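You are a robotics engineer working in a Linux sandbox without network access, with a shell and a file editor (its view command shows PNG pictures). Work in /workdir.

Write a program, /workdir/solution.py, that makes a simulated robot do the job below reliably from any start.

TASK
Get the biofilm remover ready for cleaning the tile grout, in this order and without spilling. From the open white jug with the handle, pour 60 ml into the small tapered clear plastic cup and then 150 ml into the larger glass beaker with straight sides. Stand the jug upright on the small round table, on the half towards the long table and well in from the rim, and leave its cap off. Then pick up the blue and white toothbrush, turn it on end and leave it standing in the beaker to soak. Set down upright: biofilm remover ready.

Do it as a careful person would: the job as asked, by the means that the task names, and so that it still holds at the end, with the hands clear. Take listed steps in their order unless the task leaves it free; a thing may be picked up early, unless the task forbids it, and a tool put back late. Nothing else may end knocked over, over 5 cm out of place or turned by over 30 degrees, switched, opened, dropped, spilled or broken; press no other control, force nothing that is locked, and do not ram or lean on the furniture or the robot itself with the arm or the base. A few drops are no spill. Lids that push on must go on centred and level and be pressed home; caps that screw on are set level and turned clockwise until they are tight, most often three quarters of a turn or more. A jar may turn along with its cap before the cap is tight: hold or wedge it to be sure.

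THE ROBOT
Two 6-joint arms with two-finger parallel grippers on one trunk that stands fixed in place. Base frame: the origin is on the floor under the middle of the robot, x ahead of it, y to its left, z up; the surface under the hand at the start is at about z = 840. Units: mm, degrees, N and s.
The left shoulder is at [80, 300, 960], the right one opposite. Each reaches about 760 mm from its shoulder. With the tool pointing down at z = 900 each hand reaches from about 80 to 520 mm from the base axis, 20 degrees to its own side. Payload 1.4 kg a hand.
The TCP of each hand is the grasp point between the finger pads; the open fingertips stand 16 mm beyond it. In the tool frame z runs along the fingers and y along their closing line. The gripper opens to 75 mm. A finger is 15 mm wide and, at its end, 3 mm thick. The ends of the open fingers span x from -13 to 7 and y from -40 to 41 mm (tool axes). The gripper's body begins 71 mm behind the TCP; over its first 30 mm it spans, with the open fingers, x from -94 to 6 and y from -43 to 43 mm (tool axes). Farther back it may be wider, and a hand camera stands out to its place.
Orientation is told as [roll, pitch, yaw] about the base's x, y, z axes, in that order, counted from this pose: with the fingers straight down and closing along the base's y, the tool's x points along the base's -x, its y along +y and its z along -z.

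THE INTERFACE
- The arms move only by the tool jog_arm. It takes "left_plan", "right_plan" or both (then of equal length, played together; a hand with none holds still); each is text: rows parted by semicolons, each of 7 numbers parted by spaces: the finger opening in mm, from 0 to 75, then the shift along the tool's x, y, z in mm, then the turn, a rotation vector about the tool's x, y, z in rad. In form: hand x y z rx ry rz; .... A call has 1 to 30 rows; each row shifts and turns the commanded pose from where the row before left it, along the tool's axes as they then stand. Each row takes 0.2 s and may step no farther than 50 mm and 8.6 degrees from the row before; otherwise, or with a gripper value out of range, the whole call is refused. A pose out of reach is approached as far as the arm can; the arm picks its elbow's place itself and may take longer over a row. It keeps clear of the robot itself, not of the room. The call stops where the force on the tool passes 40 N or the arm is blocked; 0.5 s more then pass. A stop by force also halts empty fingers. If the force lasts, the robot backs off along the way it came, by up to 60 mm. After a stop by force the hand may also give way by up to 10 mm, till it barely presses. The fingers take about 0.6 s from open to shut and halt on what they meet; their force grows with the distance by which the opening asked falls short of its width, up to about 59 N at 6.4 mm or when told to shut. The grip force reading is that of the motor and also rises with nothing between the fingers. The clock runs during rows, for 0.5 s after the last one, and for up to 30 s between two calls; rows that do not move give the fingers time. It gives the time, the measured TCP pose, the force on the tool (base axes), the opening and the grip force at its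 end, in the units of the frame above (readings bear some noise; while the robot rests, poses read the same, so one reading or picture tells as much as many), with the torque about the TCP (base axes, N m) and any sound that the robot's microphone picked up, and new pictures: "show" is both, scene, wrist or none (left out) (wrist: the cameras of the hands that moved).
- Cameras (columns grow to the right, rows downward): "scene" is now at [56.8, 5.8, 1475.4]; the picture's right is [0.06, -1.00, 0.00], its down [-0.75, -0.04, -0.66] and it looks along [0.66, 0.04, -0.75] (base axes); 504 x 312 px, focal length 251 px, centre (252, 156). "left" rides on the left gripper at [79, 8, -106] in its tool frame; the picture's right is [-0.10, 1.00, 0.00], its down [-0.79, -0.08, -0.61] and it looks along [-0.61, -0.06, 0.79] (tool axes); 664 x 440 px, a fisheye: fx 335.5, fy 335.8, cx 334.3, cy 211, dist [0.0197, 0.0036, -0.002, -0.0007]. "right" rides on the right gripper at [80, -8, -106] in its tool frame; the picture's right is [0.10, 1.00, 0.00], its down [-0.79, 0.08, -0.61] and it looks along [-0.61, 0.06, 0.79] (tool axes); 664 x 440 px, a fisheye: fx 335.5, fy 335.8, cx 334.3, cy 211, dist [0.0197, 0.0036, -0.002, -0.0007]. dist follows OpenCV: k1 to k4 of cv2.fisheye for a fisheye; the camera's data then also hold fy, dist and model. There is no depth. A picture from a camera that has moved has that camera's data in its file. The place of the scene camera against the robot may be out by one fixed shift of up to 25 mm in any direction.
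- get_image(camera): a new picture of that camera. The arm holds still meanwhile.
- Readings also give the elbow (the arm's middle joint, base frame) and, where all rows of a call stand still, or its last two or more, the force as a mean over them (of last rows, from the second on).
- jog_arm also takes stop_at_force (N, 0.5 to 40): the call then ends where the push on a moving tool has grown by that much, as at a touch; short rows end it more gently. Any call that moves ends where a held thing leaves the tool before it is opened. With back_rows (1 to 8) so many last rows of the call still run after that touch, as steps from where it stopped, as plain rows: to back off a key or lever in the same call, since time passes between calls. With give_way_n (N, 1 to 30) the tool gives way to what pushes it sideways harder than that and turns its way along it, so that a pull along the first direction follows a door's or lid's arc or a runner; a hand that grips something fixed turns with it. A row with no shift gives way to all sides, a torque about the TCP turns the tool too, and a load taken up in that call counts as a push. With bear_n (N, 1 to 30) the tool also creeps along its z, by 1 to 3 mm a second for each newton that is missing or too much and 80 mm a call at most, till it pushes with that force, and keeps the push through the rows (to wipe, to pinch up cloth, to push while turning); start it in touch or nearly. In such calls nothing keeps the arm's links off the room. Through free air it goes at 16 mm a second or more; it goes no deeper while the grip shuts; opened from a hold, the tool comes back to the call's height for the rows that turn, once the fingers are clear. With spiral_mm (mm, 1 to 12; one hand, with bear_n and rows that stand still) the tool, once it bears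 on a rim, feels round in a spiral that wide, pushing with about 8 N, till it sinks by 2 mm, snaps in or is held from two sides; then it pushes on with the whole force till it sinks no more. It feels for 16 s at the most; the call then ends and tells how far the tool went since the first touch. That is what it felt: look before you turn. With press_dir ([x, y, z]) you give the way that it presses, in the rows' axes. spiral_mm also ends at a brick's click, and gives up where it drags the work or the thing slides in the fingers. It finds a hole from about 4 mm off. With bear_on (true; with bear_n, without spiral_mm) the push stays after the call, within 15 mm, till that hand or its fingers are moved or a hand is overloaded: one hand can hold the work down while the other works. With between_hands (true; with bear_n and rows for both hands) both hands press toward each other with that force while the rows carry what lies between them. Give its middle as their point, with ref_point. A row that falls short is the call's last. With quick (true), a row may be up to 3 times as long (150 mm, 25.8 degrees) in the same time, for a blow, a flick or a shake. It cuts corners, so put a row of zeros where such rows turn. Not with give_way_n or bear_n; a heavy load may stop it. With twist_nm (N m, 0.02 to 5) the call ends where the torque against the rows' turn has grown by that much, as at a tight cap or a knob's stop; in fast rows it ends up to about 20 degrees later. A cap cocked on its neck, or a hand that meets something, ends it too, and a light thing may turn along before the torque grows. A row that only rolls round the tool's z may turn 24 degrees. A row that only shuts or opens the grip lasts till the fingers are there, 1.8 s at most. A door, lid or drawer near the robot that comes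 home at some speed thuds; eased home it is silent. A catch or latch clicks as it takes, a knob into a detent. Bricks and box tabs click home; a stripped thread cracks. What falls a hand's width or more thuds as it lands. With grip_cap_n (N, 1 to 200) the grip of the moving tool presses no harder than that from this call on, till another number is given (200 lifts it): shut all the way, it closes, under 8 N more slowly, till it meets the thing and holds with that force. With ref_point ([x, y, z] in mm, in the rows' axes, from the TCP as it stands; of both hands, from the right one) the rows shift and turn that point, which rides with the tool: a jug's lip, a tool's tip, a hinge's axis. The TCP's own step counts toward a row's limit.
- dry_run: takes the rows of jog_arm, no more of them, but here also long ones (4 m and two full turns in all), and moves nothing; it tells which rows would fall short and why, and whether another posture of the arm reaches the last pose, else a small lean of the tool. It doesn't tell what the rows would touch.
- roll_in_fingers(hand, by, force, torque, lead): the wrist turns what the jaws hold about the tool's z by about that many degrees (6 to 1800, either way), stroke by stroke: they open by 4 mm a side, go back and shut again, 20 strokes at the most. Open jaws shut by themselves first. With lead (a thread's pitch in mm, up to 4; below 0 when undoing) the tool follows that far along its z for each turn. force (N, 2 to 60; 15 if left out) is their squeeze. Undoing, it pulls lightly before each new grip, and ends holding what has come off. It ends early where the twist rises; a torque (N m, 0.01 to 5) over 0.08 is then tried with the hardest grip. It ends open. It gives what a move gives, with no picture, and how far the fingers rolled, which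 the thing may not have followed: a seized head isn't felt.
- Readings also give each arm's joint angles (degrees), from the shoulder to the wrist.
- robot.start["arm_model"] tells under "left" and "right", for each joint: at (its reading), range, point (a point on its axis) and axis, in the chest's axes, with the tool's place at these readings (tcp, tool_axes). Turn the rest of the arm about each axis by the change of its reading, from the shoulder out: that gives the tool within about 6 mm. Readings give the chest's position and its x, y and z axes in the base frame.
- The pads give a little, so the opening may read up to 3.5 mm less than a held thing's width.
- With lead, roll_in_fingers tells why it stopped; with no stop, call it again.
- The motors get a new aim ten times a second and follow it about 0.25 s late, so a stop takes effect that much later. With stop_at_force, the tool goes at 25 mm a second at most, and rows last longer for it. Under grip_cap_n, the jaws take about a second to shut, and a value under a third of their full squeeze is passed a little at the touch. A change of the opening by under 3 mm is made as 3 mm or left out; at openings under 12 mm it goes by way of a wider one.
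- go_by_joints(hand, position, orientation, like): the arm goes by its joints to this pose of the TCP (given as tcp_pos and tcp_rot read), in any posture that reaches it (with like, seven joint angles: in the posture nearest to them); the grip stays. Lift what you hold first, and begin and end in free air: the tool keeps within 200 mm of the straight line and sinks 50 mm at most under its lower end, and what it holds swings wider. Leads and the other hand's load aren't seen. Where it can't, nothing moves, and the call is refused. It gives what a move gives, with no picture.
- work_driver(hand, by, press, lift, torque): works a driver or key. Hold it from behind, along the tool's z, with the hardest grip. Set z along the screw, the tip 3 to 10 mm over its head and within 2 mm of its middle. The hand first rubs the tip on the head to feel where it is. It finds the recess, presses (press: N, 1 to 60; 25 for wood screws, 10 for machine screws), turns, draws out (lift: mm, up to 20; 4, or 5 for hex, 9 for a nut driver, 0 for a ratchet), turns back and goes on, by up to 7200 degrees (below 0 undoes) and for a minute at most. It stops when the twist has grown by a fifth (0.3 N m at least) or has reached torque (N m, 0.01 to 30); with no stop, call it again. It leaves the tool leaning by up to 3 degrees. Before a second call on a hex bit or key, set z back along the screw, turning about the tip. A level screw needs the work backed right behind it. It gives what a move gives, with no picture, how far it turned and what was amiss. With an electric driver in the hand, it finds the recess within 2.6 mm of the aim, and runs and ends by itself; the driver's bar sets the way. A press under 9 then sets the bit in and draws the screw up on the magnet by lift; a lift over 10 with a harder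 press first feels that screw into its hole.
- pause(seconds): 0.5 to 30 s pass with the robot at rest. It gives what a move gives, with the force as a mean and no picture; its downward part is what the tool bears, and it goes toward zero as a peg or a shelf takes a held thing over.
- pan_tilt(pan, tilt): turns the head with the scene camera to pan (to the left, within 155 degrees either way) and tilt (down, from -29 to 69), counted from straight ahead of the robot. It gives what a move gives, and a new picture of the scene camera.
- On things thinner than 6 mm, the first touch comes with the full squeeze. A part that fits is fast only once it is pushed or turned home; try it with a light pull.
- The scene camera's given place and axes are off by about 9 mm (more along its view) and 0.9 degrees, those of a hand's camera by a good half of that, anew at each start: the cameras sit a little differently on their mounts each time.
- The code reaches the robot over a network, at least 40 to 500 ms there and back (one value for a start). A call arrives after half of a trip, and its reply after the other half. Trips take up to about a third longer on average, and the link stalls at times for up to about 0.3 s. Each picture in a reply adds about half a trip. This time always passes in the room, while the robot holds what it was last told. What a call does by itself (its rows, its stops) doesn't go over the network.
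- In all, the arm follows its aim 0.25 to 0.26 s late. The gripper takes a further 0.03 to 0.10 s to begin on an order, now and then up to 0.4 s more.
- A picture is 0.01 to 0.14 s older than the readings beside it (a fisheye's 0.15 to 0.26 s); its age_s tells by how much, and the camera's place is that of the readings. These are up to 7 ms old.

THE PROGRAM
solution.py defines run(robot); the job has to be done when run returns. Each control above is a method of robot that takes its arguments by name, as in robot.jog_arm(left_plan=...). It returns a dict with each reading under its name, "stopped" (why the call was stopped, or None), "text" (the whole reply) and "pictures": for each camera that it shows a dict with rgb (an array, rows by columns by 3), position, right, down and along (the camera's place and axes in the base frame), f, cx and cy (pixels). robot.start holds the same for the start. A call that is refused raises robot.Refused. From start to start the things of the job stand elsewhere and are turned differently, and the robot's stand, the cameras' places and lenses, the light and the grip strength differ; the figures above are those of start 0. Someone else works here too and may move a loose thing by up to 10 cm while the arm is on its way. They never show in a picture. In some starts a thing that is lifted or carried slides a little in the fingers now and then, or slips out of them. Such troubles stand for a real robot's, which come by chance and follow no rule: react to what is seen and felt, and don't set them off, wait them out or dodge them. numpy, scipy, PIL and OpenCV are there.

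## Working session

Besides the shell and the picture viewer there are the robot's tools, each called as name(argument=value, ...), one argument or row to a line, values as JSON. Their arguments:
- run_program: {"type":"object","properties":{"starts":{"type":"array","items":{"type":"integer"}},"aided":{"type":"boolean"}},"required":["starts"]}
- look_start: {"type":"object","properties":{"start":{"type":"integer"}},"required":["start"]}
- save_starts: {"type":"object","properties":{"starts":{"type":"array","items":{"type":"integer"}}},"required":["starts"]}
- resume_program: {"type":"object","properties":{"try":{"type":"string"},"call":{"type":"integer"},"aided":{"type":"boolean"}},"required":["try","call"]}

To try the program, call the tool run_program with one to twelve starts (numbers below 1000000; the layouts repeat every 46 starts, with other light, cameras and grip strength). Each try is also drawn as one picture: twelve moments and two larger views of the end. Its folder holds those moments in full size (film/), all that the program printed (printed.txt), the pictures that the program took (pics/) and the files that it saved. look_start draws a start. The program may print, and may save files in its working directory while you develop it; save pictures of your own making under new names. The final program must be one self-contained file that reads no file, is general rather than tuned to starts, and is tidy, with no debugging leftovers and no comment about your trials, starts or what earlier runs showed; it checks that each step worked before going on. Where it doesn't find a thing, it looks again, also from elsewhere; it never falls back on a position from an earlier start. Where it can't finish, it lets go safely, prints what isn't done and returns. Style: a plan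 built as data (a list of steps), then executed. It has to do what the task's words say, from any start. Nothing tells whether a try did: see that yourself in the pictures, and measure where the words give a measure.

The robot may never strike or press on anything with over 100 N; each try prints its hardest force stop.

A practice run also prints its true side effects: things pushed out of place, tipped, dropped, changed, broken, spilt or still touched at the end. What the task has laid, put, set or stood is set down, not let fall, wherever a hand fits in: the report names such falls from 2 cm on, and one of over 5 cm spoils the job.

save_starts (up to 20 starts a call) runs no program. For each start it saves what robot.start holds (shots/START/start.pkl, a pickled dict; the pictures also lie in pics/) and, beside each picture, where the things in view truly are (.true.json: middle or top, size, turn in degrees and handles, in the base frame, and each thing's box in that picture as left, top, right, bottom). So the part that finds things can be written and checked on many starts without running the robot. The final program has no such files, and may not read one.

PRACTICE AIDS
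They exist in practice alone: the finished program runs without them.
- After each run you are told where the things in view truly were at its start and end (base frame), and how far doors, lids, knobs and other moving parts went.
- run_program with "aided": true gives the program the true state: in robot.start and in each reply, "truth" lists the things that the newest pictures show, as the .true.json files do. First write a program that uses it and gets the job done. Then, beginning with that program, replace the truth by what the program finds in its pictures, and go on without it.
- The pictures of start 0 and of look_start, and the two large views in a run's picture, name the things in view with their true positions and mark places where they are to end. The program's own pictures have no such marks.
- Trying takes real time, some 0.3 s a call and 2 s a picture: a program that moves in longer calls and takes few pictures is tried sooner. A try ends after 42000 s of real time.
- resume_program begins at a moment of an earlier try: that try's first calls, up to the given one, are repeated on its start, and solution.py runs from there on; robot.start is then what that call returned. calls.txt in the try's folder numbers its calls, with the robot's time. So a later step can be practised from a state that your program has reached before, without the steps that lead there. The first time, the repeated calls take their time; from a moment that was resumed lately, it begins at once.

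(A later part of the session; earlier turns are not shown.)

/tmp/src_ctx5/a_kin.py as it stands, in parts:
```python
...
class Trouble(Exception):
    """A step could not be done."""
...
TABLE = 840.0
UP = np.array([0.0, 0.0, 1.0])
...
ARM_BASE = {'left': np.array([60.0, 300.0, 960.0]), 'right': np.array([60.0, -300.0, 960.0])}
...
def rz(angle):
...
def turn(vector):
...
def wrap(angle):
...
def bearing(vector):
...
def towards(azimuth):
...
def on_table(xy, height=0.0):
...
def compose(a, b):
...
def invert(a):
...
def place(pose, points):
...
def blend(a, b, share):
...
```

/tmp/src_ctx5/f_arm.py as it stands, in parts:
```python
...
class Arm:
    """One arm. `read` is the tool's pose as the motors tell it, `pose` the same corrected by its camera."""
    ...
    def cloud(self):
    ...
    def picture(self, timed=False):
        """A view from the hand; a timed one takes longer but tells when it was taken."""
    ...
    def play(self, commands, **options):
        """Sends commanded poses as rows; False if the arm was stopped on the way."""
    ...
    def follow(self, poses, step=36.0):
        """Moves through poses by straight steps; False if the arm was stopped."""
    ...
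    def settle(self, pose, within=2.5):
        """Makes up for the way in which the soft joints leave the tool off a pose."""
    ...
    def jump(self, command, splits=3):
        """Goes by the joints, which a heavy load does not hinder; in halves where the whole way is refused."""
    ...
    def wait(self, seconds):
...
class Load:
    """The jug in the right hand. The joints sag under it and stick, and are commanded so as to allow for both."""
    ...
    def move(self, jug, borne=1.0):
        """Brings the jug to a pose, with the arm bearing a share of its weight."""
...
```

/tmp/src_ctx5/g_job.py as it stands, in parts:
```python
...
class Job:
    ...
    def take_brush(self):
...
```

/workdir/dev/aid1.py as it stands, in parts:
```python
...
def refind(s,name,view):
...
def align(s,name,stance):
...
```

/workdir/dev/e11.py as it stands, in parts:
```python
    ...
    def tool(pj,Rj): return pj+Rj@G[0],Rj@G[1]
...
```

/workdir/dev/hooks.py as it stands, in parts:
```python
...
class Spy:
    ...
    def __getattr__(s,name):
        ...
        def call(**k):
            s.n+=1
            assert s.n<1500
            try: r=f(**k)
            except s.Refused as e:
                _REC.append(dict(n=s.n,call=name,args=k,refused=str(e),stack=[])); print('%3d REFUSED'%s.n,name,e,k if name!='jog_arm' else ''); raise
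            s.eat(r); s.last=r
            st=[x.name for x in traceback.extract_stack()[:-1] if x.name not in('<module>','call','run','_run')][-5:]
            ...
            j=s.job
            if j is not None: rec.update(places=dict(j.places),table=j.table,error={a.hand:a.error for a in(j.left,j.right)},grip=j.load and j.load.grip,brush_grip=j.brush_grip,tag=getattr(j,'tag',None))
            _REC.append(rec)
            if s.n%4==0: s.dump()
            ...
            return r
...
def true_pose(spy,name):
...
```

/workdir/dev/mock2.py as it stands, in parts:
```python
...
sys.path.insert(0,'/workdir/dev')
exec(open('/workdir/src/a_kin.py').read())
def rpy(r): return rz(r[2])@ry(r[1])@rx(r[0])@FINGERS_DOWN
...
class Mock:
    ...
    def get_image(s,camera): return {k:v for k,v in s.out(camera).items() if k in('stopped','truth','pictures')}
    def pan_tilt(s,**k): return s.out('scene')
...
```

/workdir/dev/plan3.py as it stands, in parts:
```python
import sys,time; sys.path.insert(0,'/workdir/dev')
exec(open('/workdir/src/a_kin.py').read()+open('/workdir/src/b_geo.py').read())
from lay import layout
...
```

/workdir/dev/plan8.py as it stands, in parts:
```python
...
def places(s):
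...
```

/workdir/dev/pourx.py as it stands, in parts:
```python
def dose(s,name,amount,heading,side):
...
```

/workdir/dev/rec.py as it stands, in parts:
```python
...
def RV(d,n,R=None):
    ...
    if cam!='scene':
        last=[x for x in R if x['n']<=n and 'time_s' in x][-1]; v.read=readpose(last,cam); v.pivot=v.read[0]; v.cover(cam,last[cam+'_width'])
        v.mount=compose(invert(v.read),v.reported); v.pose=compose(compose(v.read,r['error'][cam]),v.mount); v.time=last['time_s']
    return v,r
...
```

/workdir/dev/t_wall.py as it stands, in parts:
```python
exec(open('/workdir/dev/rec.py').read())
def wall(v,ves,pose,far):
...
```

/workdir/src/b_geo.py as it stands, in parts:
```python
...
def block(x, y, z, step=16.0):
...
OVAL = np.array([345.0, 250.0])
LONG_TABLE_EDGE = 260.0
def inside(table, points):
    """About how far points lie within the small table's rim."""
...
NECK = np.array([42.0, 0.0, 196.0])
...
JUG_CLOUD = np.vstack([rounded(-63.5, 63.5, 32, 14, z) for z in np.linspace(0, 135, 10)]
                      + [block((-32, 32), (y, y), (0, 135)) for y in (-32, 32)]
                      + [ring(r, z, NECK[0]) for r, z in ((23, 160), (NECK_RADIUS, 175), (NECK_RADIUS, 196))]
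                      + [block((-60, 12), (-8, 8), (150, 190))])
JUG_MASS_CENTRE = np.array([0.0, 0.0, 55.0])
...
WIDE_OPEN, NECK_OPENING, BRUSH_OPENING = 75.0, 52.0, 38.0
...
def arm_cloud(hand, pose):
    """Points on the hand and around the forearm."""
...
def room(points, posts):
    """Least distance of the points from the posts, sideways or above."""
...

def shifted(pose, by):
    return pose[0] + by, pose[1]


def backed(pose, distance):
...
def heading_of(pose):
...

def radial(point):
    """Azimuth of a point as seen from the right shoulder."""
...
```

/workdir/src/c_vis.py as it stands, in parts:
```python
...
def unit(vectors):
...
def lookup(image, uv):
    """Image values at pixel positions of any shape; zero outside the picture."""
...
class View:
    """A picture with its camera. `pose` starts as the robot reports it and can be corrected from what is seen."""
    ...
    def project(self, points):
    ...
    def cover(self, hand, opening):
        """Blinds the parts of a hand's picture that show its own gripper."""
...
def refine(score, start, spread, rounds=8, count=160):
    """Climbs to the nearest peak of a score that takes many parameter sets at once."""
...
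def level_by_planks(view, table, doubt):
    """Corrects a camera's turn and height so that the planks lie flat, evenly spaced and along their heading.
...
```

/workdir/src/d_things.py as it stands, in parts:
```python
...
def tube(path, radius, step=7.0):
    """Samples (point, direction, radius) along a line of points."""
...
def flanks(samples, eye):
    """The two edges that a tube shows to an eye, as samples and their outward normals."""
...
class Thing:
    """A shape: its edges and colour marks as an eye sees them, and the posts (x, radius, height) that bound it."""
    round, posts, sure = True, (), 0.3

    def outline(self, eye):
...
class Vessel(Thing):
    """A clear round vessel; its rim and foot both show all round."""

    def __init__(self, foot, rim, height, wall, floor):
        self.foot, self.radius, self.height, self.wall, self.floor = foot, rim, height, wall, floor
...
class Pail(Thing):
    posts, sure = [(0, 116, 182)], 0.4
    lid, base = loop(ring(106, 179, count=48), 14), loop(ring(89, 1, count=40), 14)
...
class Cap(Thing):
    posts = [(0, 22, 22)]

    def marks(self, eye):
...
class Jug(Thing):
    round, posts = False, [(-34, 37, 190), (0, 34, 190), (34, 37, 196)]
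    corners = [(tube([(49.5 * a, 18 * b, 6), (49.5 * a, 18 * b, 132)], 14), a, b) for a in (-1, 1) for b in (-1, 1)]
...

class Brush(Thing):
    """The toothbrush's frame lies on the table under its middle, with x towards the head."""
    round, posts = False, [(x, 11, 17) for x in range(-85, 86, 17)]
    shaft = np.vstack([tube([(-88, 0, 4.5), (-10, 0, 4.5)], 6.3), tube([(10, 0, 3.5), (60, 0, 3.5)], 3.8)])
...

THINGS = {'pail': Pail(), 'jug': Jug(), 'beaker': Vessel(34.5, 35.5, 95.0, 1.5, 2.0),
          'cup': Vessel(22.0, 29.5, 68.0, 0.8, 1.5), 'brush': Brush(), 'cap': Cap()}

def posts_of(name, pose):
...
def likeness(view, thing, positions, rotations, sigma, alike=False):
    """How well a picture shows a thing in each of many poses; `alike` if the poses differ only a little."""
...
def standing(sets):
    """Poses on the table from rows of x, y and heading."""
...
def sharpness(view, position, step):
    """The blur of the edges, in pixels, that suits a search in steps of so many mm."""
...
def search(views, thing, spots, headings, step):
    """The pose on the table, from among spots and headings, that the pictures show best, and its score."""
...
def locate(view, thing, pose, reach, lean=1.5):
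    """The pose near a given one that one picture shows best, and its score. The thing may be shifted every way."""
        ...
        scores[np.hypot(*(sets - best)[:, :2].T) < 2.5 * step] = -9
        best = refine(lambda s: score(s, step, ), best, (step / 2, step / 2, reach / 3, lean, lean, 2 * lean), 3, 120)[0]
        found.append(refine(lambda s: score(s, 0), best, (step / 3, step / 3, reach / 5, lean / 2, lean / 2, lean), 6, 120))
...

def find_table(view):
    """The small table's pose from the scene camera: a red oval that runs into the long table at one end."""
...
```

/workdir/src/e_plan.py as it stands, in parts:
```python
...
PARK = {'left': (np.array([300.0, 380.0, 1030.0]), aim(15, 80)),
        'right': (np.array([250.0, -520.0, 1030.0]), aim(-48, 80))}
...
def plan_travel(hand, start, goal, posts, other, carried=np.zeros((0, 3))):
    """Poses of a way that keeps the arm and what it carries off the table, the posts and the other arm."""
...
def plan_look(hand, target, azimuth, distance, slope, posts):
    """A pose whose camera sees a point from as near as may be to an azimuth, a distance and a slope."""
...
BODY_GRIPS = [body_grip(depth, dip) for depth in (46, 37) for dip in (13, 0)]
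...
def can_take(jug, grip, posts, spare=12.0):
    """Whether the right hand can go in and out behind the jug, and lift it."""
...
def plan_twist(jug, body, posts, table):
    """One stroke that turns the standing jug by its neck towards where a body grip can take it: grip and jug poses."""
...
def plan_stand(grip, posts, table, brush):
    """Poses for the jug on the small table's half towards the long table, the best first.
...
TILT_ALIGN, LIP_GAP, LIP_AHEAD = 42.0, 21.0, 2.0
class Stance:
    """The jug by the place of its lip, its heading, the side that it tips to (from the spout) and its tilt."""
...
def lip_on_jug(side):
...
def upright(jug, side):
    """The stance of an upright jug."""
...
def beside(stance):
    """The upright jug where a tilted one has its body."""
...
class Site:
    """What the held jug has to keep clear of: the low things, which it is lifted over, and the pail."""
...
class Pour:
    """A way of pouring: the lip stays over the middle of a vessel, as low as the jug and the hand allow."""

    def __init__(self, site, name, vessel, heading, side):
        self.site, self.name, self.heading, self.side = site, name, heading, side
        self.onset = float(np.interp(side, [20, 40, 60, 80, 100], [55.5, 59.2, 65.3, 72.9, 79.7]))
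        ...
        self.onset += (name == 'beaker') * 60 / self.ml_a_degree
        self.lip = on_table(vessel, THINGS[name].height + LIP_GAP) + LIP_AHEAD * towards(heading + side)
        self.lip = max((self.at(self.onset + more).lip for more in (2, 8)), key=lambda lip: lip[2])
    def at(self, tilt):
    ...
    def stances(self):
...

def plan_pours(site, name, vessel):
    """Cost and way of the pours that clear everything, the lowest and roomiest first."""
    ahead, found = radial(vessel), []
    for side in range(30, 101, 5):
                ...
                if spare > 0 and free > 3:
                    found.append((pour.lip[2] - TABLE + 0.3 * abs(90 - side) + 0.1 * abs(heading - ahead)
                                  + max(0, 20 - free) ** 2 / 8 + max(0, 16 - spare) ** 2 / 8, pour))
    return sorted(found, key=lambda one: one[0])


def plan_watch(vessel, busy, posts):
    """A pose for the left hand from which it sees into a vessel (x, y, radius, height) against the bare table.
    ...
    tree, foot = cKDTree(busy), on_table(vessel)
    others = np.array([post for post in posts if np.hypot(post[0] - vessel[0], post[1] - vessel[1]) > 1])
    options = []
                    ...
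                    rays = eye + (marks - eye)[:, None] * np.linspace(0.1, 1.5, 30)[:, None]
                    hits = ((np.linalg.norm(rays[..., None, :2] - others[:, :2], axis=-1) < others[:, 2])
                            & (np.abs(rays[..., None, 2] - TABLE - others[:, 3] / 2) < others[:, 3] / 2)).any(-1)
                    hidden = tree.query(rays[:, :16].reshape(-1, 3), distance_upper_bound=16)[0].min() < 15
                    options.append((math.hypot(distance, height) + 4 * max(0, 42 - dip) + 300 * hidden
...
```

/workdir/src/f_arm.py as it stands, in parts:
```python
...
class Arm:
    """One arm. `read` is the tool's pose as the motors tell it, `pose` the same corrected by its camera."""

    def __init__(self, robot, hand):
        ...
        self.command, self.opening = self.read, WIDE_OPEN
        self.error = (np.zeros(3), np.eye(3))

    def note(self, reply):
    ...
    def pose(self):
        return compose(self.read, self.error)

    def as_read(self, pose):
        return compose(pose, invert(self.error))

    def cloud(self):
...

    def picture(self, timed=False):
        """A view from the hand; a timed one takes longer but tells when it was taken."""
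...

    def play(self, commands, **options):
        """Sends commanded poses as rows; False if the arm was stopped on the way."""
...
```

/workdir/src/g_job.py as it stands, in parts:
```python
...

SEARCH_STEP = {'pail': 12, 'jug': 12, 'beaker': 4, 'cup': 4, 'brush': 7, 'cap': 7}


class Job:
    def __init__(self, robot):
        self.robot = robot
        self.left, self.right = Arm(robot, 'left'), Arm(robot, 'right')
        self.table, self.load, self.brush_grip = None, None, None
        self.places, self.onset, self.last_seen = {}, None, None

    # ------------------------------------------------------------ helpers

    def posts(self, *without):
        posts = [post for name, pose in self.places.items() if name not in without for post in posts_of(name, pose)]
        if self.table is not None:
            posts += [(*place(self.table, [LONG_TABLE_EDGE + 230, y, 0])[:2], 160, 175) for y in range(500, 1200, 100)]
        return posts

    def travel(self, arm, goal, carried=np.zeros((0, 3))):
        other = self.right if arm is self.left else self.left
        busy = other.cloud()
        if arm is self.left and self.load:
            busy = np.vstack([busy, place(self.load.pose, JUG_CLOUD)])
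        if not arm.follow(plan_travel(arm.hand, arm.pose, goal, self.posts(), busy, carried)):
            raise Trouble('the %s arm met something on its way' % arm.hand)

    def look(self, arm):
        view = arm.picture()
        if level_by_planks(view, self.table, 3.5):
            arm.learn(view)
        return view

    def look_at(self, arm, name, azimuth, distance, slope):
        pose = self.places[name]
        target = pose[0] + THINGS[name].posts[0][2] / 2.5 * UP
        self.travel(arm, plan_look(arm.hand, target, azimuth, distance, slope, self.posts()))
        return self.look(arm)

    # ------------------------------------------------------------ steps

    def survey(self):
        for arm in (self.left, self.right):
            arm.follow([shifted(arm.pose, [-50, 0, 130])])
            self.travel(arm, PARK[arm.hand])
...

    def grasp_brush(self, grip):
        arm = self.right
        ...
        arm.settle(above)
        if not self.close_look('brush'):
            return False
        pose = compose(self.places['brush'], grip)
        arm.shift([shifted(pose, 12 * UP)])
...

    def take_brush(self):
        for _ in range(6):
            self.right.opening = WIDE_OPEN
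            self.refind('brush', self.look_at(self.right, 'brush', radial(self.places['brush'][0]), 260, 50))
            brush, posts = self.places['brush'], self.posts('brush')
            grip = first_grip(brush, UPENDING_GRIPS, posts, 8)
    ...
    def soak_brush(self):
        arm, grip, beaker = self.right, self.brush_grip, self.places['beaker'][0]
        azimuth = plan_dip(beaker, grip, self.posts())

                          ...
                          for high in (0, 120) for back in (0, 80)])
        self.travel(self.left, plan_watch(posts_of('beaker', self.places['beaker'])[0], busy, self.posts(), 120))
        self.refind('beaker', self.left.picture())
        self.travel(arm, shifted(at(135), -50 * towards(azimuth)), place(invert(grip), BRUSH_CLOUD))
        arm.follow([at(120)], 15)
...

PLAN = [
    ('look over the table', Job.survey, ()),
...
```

```bash
cd /workdir; python3 - <<'E'
def edit(p):
    global s,path; path='/workdir/src/'+p; s=open(path).read()
def save(): open(path,'w').write(s)
def sub(a,b,new):
    global s
    i=s.index(a); j=s.index(b,i) if b else len(s); s=s[:i]+new+s[j:]
def rep(a,b):
    global s
    assert a in s,a; s=s.replace(a,b)

edit('b_geo.py')
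rep('''def shifted(pose, by):''','''def within(points, posts):
    """Whether each point lies in one of the posts."""
    posts, high = np.reshape(posts, (-1, 4)), points[..., 2:] - TABLE
    near = np.linalg.norm(points[..., None, :2] - posts[:, :2], axis=-1) < posts[:, 2]
    return np.any(near & (high > 0) & (high < posts[:, 3]), axis=-1)


def shifted(pose, by):''')
save()

edit('e_plan.py')
sub("                    hits = ((np.linalg","                    hidden =","                    hits = within(rays, others)\n")
rep("others = np.array([post for post in posts if np.hypot(post[0] - vessel[0], post[1] - vessel[1]) > 1])","others = [post for post in posts if np.hypot(post[0] - vessel[0], post[1] - vessel[1]) > 1]")
rep('''def plan_pours(site, name, vessel):
    """Cost and way of the pours that clear everything, the lowest and roomiest first."""
''','''def plan_pours(site, name, vessel, short=0.0):
    """Cost and way of the pours that clear everything, the lowest and roomiest first.

    Where the arm cannot bring the lip over the vessel's middle, the pours fall a little short of it.
    """
''')
rep('''    return sorted(found, key=lambda one: one[0])


def plan_watch''','''    if not found and short < 12:
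        return plan_pours(site, name, vessel - 4 * towards(ahead - 30), short + 4)
    return sorted(found, key=lambda one: one[0])


def plan_watch''')
rep("0.1 * abs(heading - ahead)\n","0.1 * abs(heading - ahead) + 8 * short\n")
save()

edit('d_things.py')
rep('''class Brush(Thing):''','''class JugBack(Thing):
    """The edges of the jug that the camera of the holding hand sees."""
    sides = [(tube([(-49.5, 18 * side, 10), (-49.5, 18 * side, 127)], 14, 4), side) for side in (-1, 1)]
    shoulder = tube([(-49.5, -18, 127), (-49.5, 18, 127)], 14, 2)

    def outline(self, eye):
        edges, normals = flanks(self.shoulder, eye)
        parts = [edges[normals[:, 2] > 0]]
        for samples, side in self.sides:
            edges, normals = flanks(samples, eye)
            parts.append(edges[normals[:, 1] * side > 0])
        return np.vstack(parts)


class Brush(Thing):''')
rep('''def find_table(view):''','''def nudge(view, thing, pose, doubt):
    """The pose on the table, a few mm from a given one, that a picture shows best, and its score."""
    best = np.r_[pose[0][:2], heading_of(pose)]
    for step, spread in ((doubt, doubt), (0, doubt / 3)):
        sigma = sharpness(view, pose[0], step)
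        best, value = refine(lambda sets: likeness(view, thing, *standing(sets), sigma, True), best,
                             (spread, spread, 0.01 if thing.round else spread / 2), 4, 96)
    return (on_table(best), rz(best[2])), value


def in_sight(view, name, places):
    """The share of a thing that lies in a picture and is not hidden by the jug or the pail."""
    points = place(places[name], [(x, 0, k * high) for x, _, high in THINGS[name].posts for k in (0.05, 0.5, 0.95)])
    solid = [post for other in {'jug', 'pail'} & set(places) - {name} for post in posts_of(other, places[other])]
    rays = view.pose[0] + (points - view.pose[0])[:, None] * np.linspace(0, 0.92, 40)[:, None]
    return np.mean((lookup(view.open, view.project(points)) > 0.5) & ~within(rays, solid).any(1))


def match(view, places, reach):
    """The level shift of a camera with which its picture fits the known things best, and the score of the fit."""
    names = [name for name in places if in_sight(view, name, places) > 0.3]

    def score(shifts, step):
        total = -0.15 * np.square(shifts / reach).sum(1)
        for name in names:
            positions = places[name][0] - np.c_[shifts, np.zeros(len(shifts))]
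            rotations = np.broadcast_to(places[name][1], (len(shifts), 3, 3))
            sigma = sharpness(view, places[name][0], step)
            total += THINGS[name].weight * likeness(view, THINGS[name], positions, rotations, sigma, True)
        return total

    shifts = block((-reach, reach), (-reach, reach), (0, 0), 5)[::2, :2]
    best, value = refine(lambda s: score(s, 4), shifts[np.argmax(score(shifts, 8))], (4, 4), 4, 64)
    return np.r_[best, 0.0], value


def in_hand(view, jug, centre):
    """The held jug's pose from the holding hand's picture, and its score. It may slide or pivot about a point."""
    spread = np.array([8, 2.5, 9, 1.5, 5, 0.01])

    def poses(sets):
        turns = turn(sets[:, 3:])
        return place(jug, centre + sets[:, :3] - turns @ centre), jug[1] @ turns

    def score(sets, sigma):
        return likeness(view, JugBack(), *poses(sets), sigma, True) - 0.004 * np.square(sets / spread).sum(1)

    sets = np.random.default_rng(0).standard_normal((1500, 6)) * spread
    found = []
    for start in [0 * spread, *sets[np.argsort(-score(sets, 4.5))[:3]]]:
        start = refine(lambda s: score(s, 3.2), start, spread / 2.5, 5, 120)[0]
        found.append(refine(lambda s: score(s, 1.0), start, spread / 8, 6, 120))
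    best, value = max(found, key=lambda one: one[1])
    positions, rotations = poses(best[None])
    return (positions[0], rotations[0]), value


def find_table(view):''')
rep("    round, posts, sure = True, (), 0.3\n","    round, posts, sure, weight, step = True, (), 0.3, 1.0, 7.0\n")
rep('''both show all round."""
''','''both show all round."""
    sure, step = 0.2, 4.0
''')
rep("posts, sure = [(0, 116, 182)], 0.4","posts, sure, step = [(0, 116, 182)], 0.42, 12.0")
rep("    posts = [(0, 22, 22)]\n","    posts, sure, weight = [(0, 22, 22)], 0.35, 0.5\n")
rep("    round, posts = False, [(-34, 37, 190), (0, 34, 190), (34, 37, 196)]","    round, posts, sure, step = False, [(-34, 37, 190), (0, 34, 190), (34, 37, 196)], 0.5, 12.0")
rep("    round, posts = False, [(x, 11, 17) for x in range(-85, 86, 17)]","    round, posts, sure, weight = False, [(x, 11, 17) for x in range(-85, 86, 17)], 0.7, 0.5")
rep("score(s, step, ), best","score(s, step), best")
rep('''THINGS = {'pail': Pail(), 'jug': Jug(), 'beaker': Vessel(34.5, 35.5, 95.0, 1.5, 2.0),
          'cup': Vessel(22.0, 29.5, 68.0, 0.8, 1.5), 'brush': Brush(), 'cap': Cap()}''','''THINGS = {'pail': Pail(), 'jug': Jug(), 'brush': Brush(), 'cap': Cap(),
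          'beaker': Vessel(34.5, 35.5, 95.0, 1.5, 2.0), 'cup': Vessel(22.0, 29.5, 68.0, 0.8, 1.5)}''')
save()

edit('f_arm.py')
rep('''the same corrected by its camera."""''','''the same corrected by the cameras."""''')
rep("        self.error = (np.zeros(3), np.eye(3))\n","        self.offset, self.twist, self.doubt = np.zeros(3), np.eye(3), 3.5\n")
rep("        return compose(self.read, self.error)\n","        return self.read[0] + self.offset, self.read[1] @ self.twist\n")
rep("        return compose(pose, invert(self.error))\n","        return pose[0] - self.offset, pose[1] @ self.twist.T\n")
sub("    def picture(self","    def play(",'''    def picture(self, fingers=True):
        """A view from the hand, blind where its own gripper is, or only the gripper's body."""
        view = View(self.robot.get_image(camera=self.hand)['pictures'][self.hand], self.pose[0])
        view.cover(self.hand, self.width if fingers else 160)
        view.mount = compose(invert(self.read), view.reported)
        view.pose = compose(self.pose, view.mount)
        return view

    def learn(self, view):
        """Takes over what a corrected picture tells about the tool's true pose."""
        position, rot = compose(view.pose, invert(view.mount))
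        self.offset, self.twist = (position - self.read[0]) * [1, 1, 0.6], self.read[1].T @ rot

''')
save()

edit('g_job.py')
sub("SEARCH_STEP =","    def grasp_brush",'''class Job:
    """The steps of the job, and what is known of the table and the things on it."""

    def __init__(self, robot):
        self.robot = robot
        self.left, self.right = Arm(robot, 'left'), Arm(robot, 'right')
        self.table, self.places = None, {}
        self.load, self.last_seen, self.brush_grip = None, None, None

    # ------------------------------------------------------------ moving about and looking

    def posts(self, *without):
        posts = [post for name, pose in self.places.items() if name not in without for post in posts_of(name, pose)]
        if self.table is not None:
            posts += [(*place(self.table, [LONG_TABLE_EDGE + 230, y, 0])[:2], 160, 175) for y in range(500, 1200, 100)]
        return posts

    def travel(self, arm, goal, carried=np.zeros((0, 3))):
        busy = (self.right if arm is self.left else self.left).cloud()
        if arm is self.left and self.load:
            busy = np.vstack([busy, place(self.load.pose, JUG_CLOUD)])
        if not arm.follow(plan_travel(arm.hand, arm.pose, goal, self.posts(), busy, carried)):
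            raise Trouble('the %s arm met something on its way' % arm.hand)

    def look(self, arm):
        """A view from a hand, set right by the planks and the known things, whose places it brings up to date."""
        view = arm.picture()
        flat = level_by_planks(view, self.table, arm.doubt)
        shift, value = match(view, self.places, 40.0)
        if value > 0.6:
            view.pose = shifted(view.pose, shift)
        arm.learn(view)
        if flat and value > 0.6:
            arm.doubt = 2.2
            for name in [name for name in self.places if in_sight(view, name, self.places) > 0.6]:
                pose, value = nudge(view, THINGS[name], self.places[name], 6.0)
                if value > THINGS[name].sure:
                    self.places[name] = blend(self.places[name], pose, 0.6)
        if arm is self.right:
            self.shift_map(-arm.offset * [1, 1, 0], view)
        return view

    def shift_map(self, by, view):
        """Keeps the places in the terms of the right arm, which does the work."""
        self.table, view.pose = shifted(self.table, by), shifted(view.pose, by)
        self.places = {name: shifted(pose, by) for name, pose in self.places.items()}
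        for arm in (self.left, self.right):
            arm.offset = arm.offset + by

    def look_at(self, arm, target, azimuth, distance, slope):
        arm.opening = WIDE_OPEN
        self.travel(arm, plan_look(arm.hand, target, azimuth, distance, slope, self.posts()))
        return self.look(arm)

    def find(self, name, views, radius=None):
        """Searches pictures for a thing, all over the small table or so far round its last place."""
        thing, old = THINGS[name], self.places.get(name)
        spots = place(self.table, block((-OVAL[0], OVAL[0]), (-OVAL[1], OVAL[1]), (0, 0), thing.step)[::2])
        taken = [(x, y, 0.85 * r + 0.7 * thing.posts[0][1], 1) for x, y, r, high in self.posts(name) if high > 30]
        spots = spots[(inside(self.table, spots) > -15) & ~within(spots + UP / 2, taken)]
        headings = [0] if thing.round else np.arange(0, 360, 12)
        if radius:
            spots = np.vstack([spots[np.linalg.norm(spots - old[0], axis=1) < radius], old[0]])
            headings = [0] if thing.round else heading_of(old) + np.arange(-48, 49, 12)
        pose = search(views, thing, spots, headings, thing.step)[0]
        value = max(likeness(view, thing, pose[0][None], pose[1][None], 1.0, True)[0] for view in views)
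        if radius:
            near, near_value = nudge(views[-1], thing, old, 5.0)
            if near_value > max(thing.sure, 0.8 * value):
                pose, value = near, near_value
        if value > thing.sure:
            self.places[name] = pose
        return value > thing.sure

    def see(self, name, azimuth, distance, slope):
        """Finds a thing again with the right hand's camera; from other sides, then from afar, if need be."""
        target = self.places[name][0] + THINGS[name].posts[0][2] / 2.5 * UP
        for aside, farther, radius in ((0, 0, 125), (-30, 70, 160), (25, 70, None)):
            if self.find(name, [self.look_at(self.right, target, azimuth + aside, distance + farther, slope)], radius):
                return
        self.survey()

    def survey(self):
        """Finds the small table and the things on it."""
        for arm in (self.left, self.right):
            arm.opening = WIDE_OPEN
            if self.table is None:
                arm.follow([shifted(arm.pose, [-50, 0, 130])])
            self.travel(arm, PARK[arm.hand])
        for pan, tilt in ((-12, 42), (-24, 47), (2, 36)):
            scene = View(self.robot.pan_tilt(pan=pan, tilt=tilt)['pictures']['scene'])
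            table, value = find_table(scene)
            if value > 0.55:
                break
        else:
            raise Trouble('the small table was not found')
        self.table, self.places, views = table, {}, []
        for name in ('pail', 'jug', 'brush', 'cap'):
            self.find(name, [scene])
        for arm, x, y, azimuth in SURVEY:
            arm = getattr(self, arm)
            views.append(self.look_at(arm, place(self.table, [x, y, 40]), azimuth, 370, 36))
            if len(views) > 1:
                self.travel(arm, PARK[arm.hand])
                scene.pose = shifted(scene.pose, match(scene, self.places, 40.0)[0])
                missing = [name for name in THINGS if name not in self.places and not self.find(name, views + [scene])]
                if set(missing) <= {'cap'}:
                    return
        raise Trouble('the %s was not found' % missing[0])

    def close_look(self, name, point):
        """Sets the right arm's pose right against a point of a thing before it; False if that is not there."""
        arm, known = self.right, self.places[name]
        pose, value = locate(arm.picture(), THINGS[name], known, 24.0)
        miss = place(known, point) - place(pose, point)
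        if value < 0.7 * THINGS[name].sure or np.linalg.norm(miss) > 26:
            return False
        arm.offset = arm.offset + miss
        return True

    # ------------------------------------------------------------ the jug

    def choose_grips(self):
        """The grips on the jug from which both vessels are poured into well, the best first."""
        costs = []
        for grip in BODY_GRIPS:
            plans = [plan_pours(Site(self.places, grip), name, self.places[name][0]) for name in ('cup', 'beaker')]
            costs.append(sum(weight * (plan[0][0] if plan else 1000) for weight, plan in zip((1, 0.5), plans))
                         - 1.2 * grip[0][0] + 0.3 * grip[0][2])
        return [BODY_GRIPS[k] for k in np.argsort(costs) if costs[k] < min(costs) + 8]

    def see_jug(self):
        jug = self.places['jug']
        self.see('jug', radial(jug[0]) + np.clip(wrap(heading_of(jug) - radial(jug[0])), -30, 30), 310, 29)

    def twist_jug(self, body):
        """Takes the standing jug by its neck and turns it on the table."""
        arm = self.right
        grip, way = plan_twist(self.places['jug'], body, self.posts('jug'), self.table)
        pose = compose(self.places['jug'], grip)
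        arm.opening = NECK_OPENING
        self.travel(arm, backed(pose, 50))
        arm.settle(backed(pose, 50))
        if not self.close_look('jug', NECK):
            return
        arm.shift([pose])
        arm.settle(pose)
        arm.grip(0, grip_cap_n=200)
        if 25 < arm.width < 42:
            held = compose(invert(self.places['jug']), arm.pose)
            arm.shift([compose(jug, held) for jug in way[1:]])
            self.places['jug'] = flat_on_table(compose(arm.pose, invert(held)))
            arm.follow([arm.pose])
        arm.grip(NECK_OPENING + 6)
        arm.follow([backed(arm.pose, 50)], 15)

    def grasp_jug(self, grip):
        arm, jug = self.right, self.places['jug']

        def behind(distance):
            return shifted(compose(jug, grip), -distance * jug[1][:, 0])

        outside = grip[0][0] + 63.5 + 16
        self.travel(arm, shifted(behind(outside + 55), 22 * UP))
        for away, high in ((40, 10), (14, 0)):
            arm.shift([shifted(behind(outside + away), high * UP)])
            arm.settle(shifted(behind(outside + away), high * UP))
            if not self.close_look('jug', [-63.5, 0, 115]):
                return False
        arm.settle(behind(outside + 14), 1.5)
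        arm.shift([behind(0)])
        arm.grip(0, grip_cap_n=200)
        self.load = Load(arm, grip)
        if not (56 < arm.width < 65 and self.see_load()):
            self.leave_jug()
        return self.load is not None

    def see_load(self):
        """Looks how the jug sits in the hand; False if it cannot be told."""
        load, view = self.load, self.right.picture(fingers=False)
        jug, value = in_hand(view, load.pose, load.grip[0])
        if value > 0.35:
            load.grip = compose(invert(jug), self.right.pose)
        return value > 0.35

    def leave_jug(self):
        arm = self.right
        arm.grip(WIDE_OPEN)
        back = -unit(arm.pose[1][:, 2] * [1, 1, 0])
        start, self.load = shifted(arm.pose, arm.command[0] - arm.read[0]), None
        arm.follow([shifted(start, 80 * back + 4 * UP), shifted(start, 105 * back + 30 * UP)], 15)

    def take_jug(self):
        if self.load:
            return
        grips = None
        for _ in range(9):
            self.see_jug()
            grips = grips or self.choose_grips()
            grip = next((grip for grip in grips if can_take(self.places['jug'], grip, self.posts('jug'))), None)
            if grip is None:
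                self.twist_jug(grips[0])
            elif self.grasp_jug(grip):
                self.carry([upright(shifted(self.places.pop('jug'), 38 * UP), 90)])
                return
        raise Trouble('the jug could not be picked up')

    def carry(self, way):
        for stance in way:
            self.bring(stance)
            self.see_load()

    def bring(self, stance):
        self.last_seen = self.load.pose
        if not self.load.move(stance.pose()):
            raise Trouble('the jug met something on its way')

    def recover(self):
        """Takes the hand away from what has slipped out of it, and looks for that."""
        arm = self.right
        arm.wait(1.0)
        arm.command = arm.read
        if self.load:
            self.places['jug'] = (on_table(place(self.last_seen, JUG_MASS_CENTRE)), rz(heading_of(self.last_seen)))
            arm.grip(WIDE_OPEN)
            arm.follow([shifted(arm.pose, 20 * UP - 100 * unit(arm.pose[1][:, 2] * [1, 1, 0]))], 15)
        self.load, self.brush_grip = None, None
        self.survey()

    def stance(self, side):
        """The held jug's stance, taken as tipping to a side."""
        lip, rot = place(self.load.pose, lip_on_jug(side)), self.load.pose[1]
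        axis = rot @ towards(side + 90)
        return Stance(lip, wrap(bearing(axis) - 90 - side), side, math.degrees(math.acos(min(1.0, rot[2, 2]))))

    def straighten(self, stance):
        """Draws the tilted jug back from a vessel and brings it upright."""
        site, ahead, goals = Site(self.places, self.load.grip), radial(stance.lip), [beside(stance)]
        for back in (130, 180, 80, 230):
            for swing in (0, -12, 12):
                lip = ARM_BASE['right'] + rz(swing) @ (stance.lip - back * towards(ahead) - ARM_BASE['right'])
                goals.append(Stance(lip, 0.5 * (stance.heading + ahead), stance.side, 0.0))
        for goal in goals:
            way = site.carry(stance, goal)
            if way:
                return self.carry(way)
        raise Trouble('there is no way back from the pour')

    def way_to(self, site, stance):
        """Stances that take the jug to a tilted one, upright for as long as there is room."""
        start = self.stance(stance.side)
        legs = [site.carry(start, beside(stance)), site.carry(beside(stance), stance)]
        if all(legs):
            return legs[0][:-1] + [max(legs[0][-1], legs[1][0], key=lambda s: s.lip[2])] + legs[1][1:]
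        return site.carry(start, stance)

    def prepare(self, name):
        """Plans a pour and the way to it, and brings the left hand to where it sees into the vessel."""
        for _ in range(3):
            site, vessel = Site(self.places, self.load.grip), self.places[name][0]
            plans = ((pour, self.way_to(site, pour.at(TILT_ALIGN))) for _, pour in plan_pours(site, name, vessel)[:20])
            pour, way = next((plan for plan in plans if plan[1]), (None, None))
            if pour is None:
                raise Trouble('there is no way to pour into the ' + name)
            busy = np.vstack([np.vstack([place(s.pose(), JUG_CLOUD), arm_cloud('right', compose(s.pose(), site.grip))])
                              for s in pour.stances() + way])
            self.travel(self.left, plan_watch(posts_of(name, self.places[name])[0], busy, self.posts()))
            if not self.find(name, [self.look(self.left)], 125):
                target = self.places[name][0] + 30 * UP
                if not self.find(name, [self.look_at(self.left, target, -45, 340, 36)]):
                    raise Trouble('the %s was not found again' % name)
            elif np.linalg.norm(self.places[name][0] - vessel) < 12:
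                site = Site(self.places, self.load.grip)
                return Pour(site, name, pour.spot + self.places[name][0] - vessel, pour.heading, pour.side), way
        raise Trouble('the %s does not stay in its place' % name)

    def pour(self, name, amount):
        self.take_jug()
        pour, way = self.prepare(name)
        self.carry(way)
        self.align(pour)
        self.dose(pour, amount)
        self.bring(pour.at(TILT_ALIGN))
        self.straighten(pour.at(TILT_ALIGN))

    def stand_jug(self):
        for _ in range(3):
            self.take_jug()
            self.travel(self.left, PARK['left'])
            load, site = self.load, Site(self.places, self.load.grip)
            spots = zip(range(12), plan_stand(load.grip, self.posts(), self.table, self.places['brush']))
            plans = ((jug, site.carry(self.stance(90), upright(jug, 90))) for _, jug in spots)
            jug, way = next((plan for plan in plans if plan[1]), (None, None))
            if jug is None:
                raise Trouble('there is no place to stand the jug')
            self.carry(way)
            self.set_down(jug)
            self.see_jug()
            foot = self.places['jug'][0]
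            if place(invert(self.table), foot)[0] > -45 and inside(self.table, foot) > 75:
                return
        raise Trouble('the jug does not stand where it should')

    def set_down(self, jug):
        load = self.load
        for high, borne in ((30, 1.0), (12, 1.0), (-8, 1.0), (-3, 0.5), (0, 0.0)):
            self.last_seen = load.pose
            load.move(shifted(jug, high * UP), borne)
        self.right.jump(self.right.read)
        self.places['jug'] = flat_on_table(load.pose)
        self.leave_jug()

    # ------------------------------------------------------------ the toothbrush

''')
rep('''        if not self.close_look('brush'):
            return False
''','''        expected = self.places['brush'][0]
        if not self.find('brush', [self.look(arm)], 40) or np.linalg.norm(self.places['brush'][0] - expected) > 28:
            return False
''')
rep('''            self.right.opening = WIDE_OPEN
            self.refind('brush', self.look_at(self.right, 'brush', radial(self.places['brush'][0]), 260, 50))
''','''            self.see('brush', radial(self.places['brush'][0]), 260, 48)
''')
rep('''    def take_brush(self):
''','''    def take_brush(self):
        if self.brush_grip is not None:
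            return
''')
rep('''        arm, grip, beaker = self.right, self.brush_grip, self.places['beaker'][0]
''','''        self.take_brush()
        arm, grip, beaker = self.right, self.brush_grip, self.places['beaker'][0]
''')
rep('''self.posts(), 120))
        self.refind('beaker', self.left.picture())
''','''self.posts()))
        self.find('beaker', [self.look(self.left)], 125)
        beaker = self.places['beaker'][0]
''')
rep('''PLAN = [''','''# Views of the small table: the hand, the point of the table that it looks at and the azimuth it looks along.
SURVEY = [('left', 60, 110, -60), ('left', 60, 110, -25), ('right', 0, 0, 25), ('left', 0, 0, -45), ('right', 0, 0, 55)]

PLAN = [''')
save()
edit('b_geo.py')
rep('''def radial(point):''','''def flat_on_table(pose):
    return on_table(pose[0]), rz(heading_of(pose))


def radial(point):''')
save()
edit('e_plan.py')
rep('''    def __init__(self, site, name, vessel, heading, side):
        self.site, self.name, self.heading, self.side = site, name, heading, side''','''    def __init__(self, site, name, spot, heading, side):
        self.site, self.name, self.spot, self.heading, self.side = site, name, spot, heading, side''')
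rep("self.lip = on_table(vessel, THINGS[name].height + LIP_GAP)","self.lip = on_table(spot, THINGS[name].height + LIP_GAP)")
save()
E
sed -i 's/error={a.hand:a.error for a in(j.left,j.right)}/fix={a.hand:(a.offset,a.twist) for a in(j.left,j.right)}/' dev/hooks.py
python3 - <<'E'
p='/workdir/dev/rec.py'; s=open(p).read()
s=s.replace("v.pose=compose(compose(v.read,r['error'][cam]),v.mount); v.time","v.tool=compose(v.read,r['error'][cam]) if 'error' in r else (v.read[0]+r['fix'][cam][0],v.read[1]@r['fix'][cam][1]); v.pivot=v.tool[0]; v.pose=compose(v.tool,v.mount); v.time")
open(p,'w').write(s)
E
cat > dev/aid2.py <<'E'
# perception replaced by truth: for the mock only
def _find(s,name,views,radius=None): s.places[name]=true_pose(s.robot,name); return True
def _find_table(v): return (true_pose(SPY[0],'beaker')[0]+[72,-228,0],rz(45)),1.0
SPY=[]; _i3=Job.__init__
def _init3(s,robot): _i3(s,robot); SPY.append(robot)
Job.__init__=_init3; Job.find=_find; find_table=_find_table
match=lambda v,p,r:(np.zeros(3),0.0); level_by_planks=lambda *a:0.0
Job.close_look=lambda s,*a: True
in_hand=lambda v,jug,c:(jug,1.0)
Job.align=lambda s,*a: None
Job.dose=lambda s,pour,amount: [s.bring(x) for x in pour.stances()]
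E
dev/mk.sh 3000 aid2.py; (timeout 560 python3 dev/mock2.py 0 3 9 2 30 > /tmp/m1.txt 2>&1 &) ; timeout 560 python3 dev/mock2.py 34 8 12 31 33; cat /tmp/m1.txt
```

```text
34 step(job, *arguments)
    ~~~~^^^^^^^^^^^^^^^^^
  File "/workdir/solution.py", line 1714, in soak_brush
    self.travel(arm, shifted(at(135), -50 * towards(azimuth)), place(invert(grip), BRUSH_CLOUD))
    ~~~~~~~~~~~^^^^^^^^^^^^^^^^^^^^^^^^^^^^^^^^^^^^^^^^^^^^^^^^^^^^^^^^^^^^^^^^^^^^^^^^^^^^^^^^^
  File "/workdir/solution.py", line 1354, in travel
    if not arm.follow(plan_travel(arm.hand, arm.pose, goal, self.posts(), busy, carried)):
                      ~~~~~~~~~~~^^^^^^^^^^^^^^^^^^^^^^^^^^^^^^^^^^^^^^^^^^^^^^^^^^^^^^^
  File "/workdir/solution.py", line 867, in plan_travel
    raise Trouble('the %s arm has no clear way' % hand)
sol.Trouble: the right arm has no clear way
 @9
## END @9

8 OK 132 t=132.0 ## END @9
12 OK 122 t=122.0 ## END @9
31 OK 129 t=129.0 ## END @11
33 OK 123 t=123.0 ## END @10
/workdir/solution.py:1814: UserWarning: Gimbal lock detected. Setting third angle to zero since it is not possible to uniquely determine all angles.
  try: return _move(s,jug,borne)
/workdir/solution.py:1782: UserWarning: Gimbal lock detected. Setting third angle to zero since it is not possible to uniquely determine all angles.
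  try: r=f(**k)
/workdir/solution.py:1629: UserWarning: Gimbal lock detected. Setting third angle to zero since it is not possible to uniquely determine all angles.
  self.set_down(jug)
/workdir/solution.py:1814: UserWarning: Gimbal lock detected. Setting third angle to zero since it is not possible to uniquely determine all angles.
  try: return _move(s,jug,borne)
/workdir/solution.py:1782: UserWarning: Gimbal lock detected. Setting third angle to zero since it is not possible to uniquely determine all angles.
  try: r=f(**k)
/workdir/solution.py:1629: UserWarning: Gimbal lock detected. Setting third angle to zero since it is not possible to uniquely determine all angles.
  self.set_down(jug)
/workdir/solution.py:1814: UserWarning: Gimbal lock detected. Setting third angle to zero since it is not possible to uniquely determine all angles.
  try: return _move(s,jug,borne)
/workdir/solution.py:1782: UserWarning: Gimbal lock detected. Setting third angle to zero since it is not possible to uniquely determine all angles.
  try: r=f(**k)
/workdir/solution.py:1629: UserWarning: Gimbal lock detected. Setting third angle to zero since it is not possible to uniquely determine all angles.
  self.set_down(jug)
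/workdir/solution.py:1814: UserWarning: Gimbal lock detected. Setting third angle to zero since it is not possible to uniquely determine all angles.
  try: return _move(s,jug,borne)
/workdir/solution.py:1782: UserWarning: Gimbal lock detected. Setting third angle to zero since it is not possible to uniquely determine all angles.
  try: r=f(**k)
/workdir/solution.py:1629: UserWarning: Gimbal lock detected. Setting third angle to zero since it is not possible to uniquely determine all angles.
  self.set_down(jug)
0 OK 127 t=127.0 ## END @10
3 OK 138 t=138.0 ## END @8
9 OK 132 t=132.0 ## END @12
2 OK 132 t=132.0 ## END @7
30 OK 127 t=127.0 ## END @8/workdir/solution.py:1814: UserWarning: Gimbal lock detected. Setting third angle to zero since it is not possible to uniquely determine all angles.
  try: return _move(s,jug,borne)
/workdir/solution.py:1782: UserWarning: Gimbal lock detected. Setting third angle to zero since it is not possible to uniquely determine all angles.
  try: r=f(**k)
/workdir/solution.py:1629: UserWarning: Gimbal lock detected. Setting third angle to zero since it is not possible to uniquely determine all angles.
  self.set_down(jug)
/workdir/solution.py:1814: UserWarning: Gimbal lock detected. Setting third angle to zero since it is not possible to uniquely determine all angles.
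  try: return _move(s,jug,borne)
/workdir/solution.py:1782: UserWarning: Gimbal lock detected. Setting third angle to zero since it is not possible to uniquely determine all angles.
  try: r=f(**k)
/workdir/solution.py:1629: UserWarning: Gimbal lock detected. Setting third angle to zero since it is not possible to uniquely determine all angles.
  self.set_down(jug)
/workdir/solution.py:1814: UserWarning: Gimbal lock detected. Setting third angle to zero since it is not possible to uniquely determine all angles.
  try: return _move(s,jug,borne)
/workdir/solution.py:1782: UserWarning: Gimbal lock detected. Setting third angle to zero since it is not possible to uniquely determine all angles.
  try: r=f(**k)
/workdir/solution.py:1629: UserWarning: Gimbal lock detected. Setting third angle to zero since it is not possible to uniquely determine all angles.
  self.set_down(jug)
```

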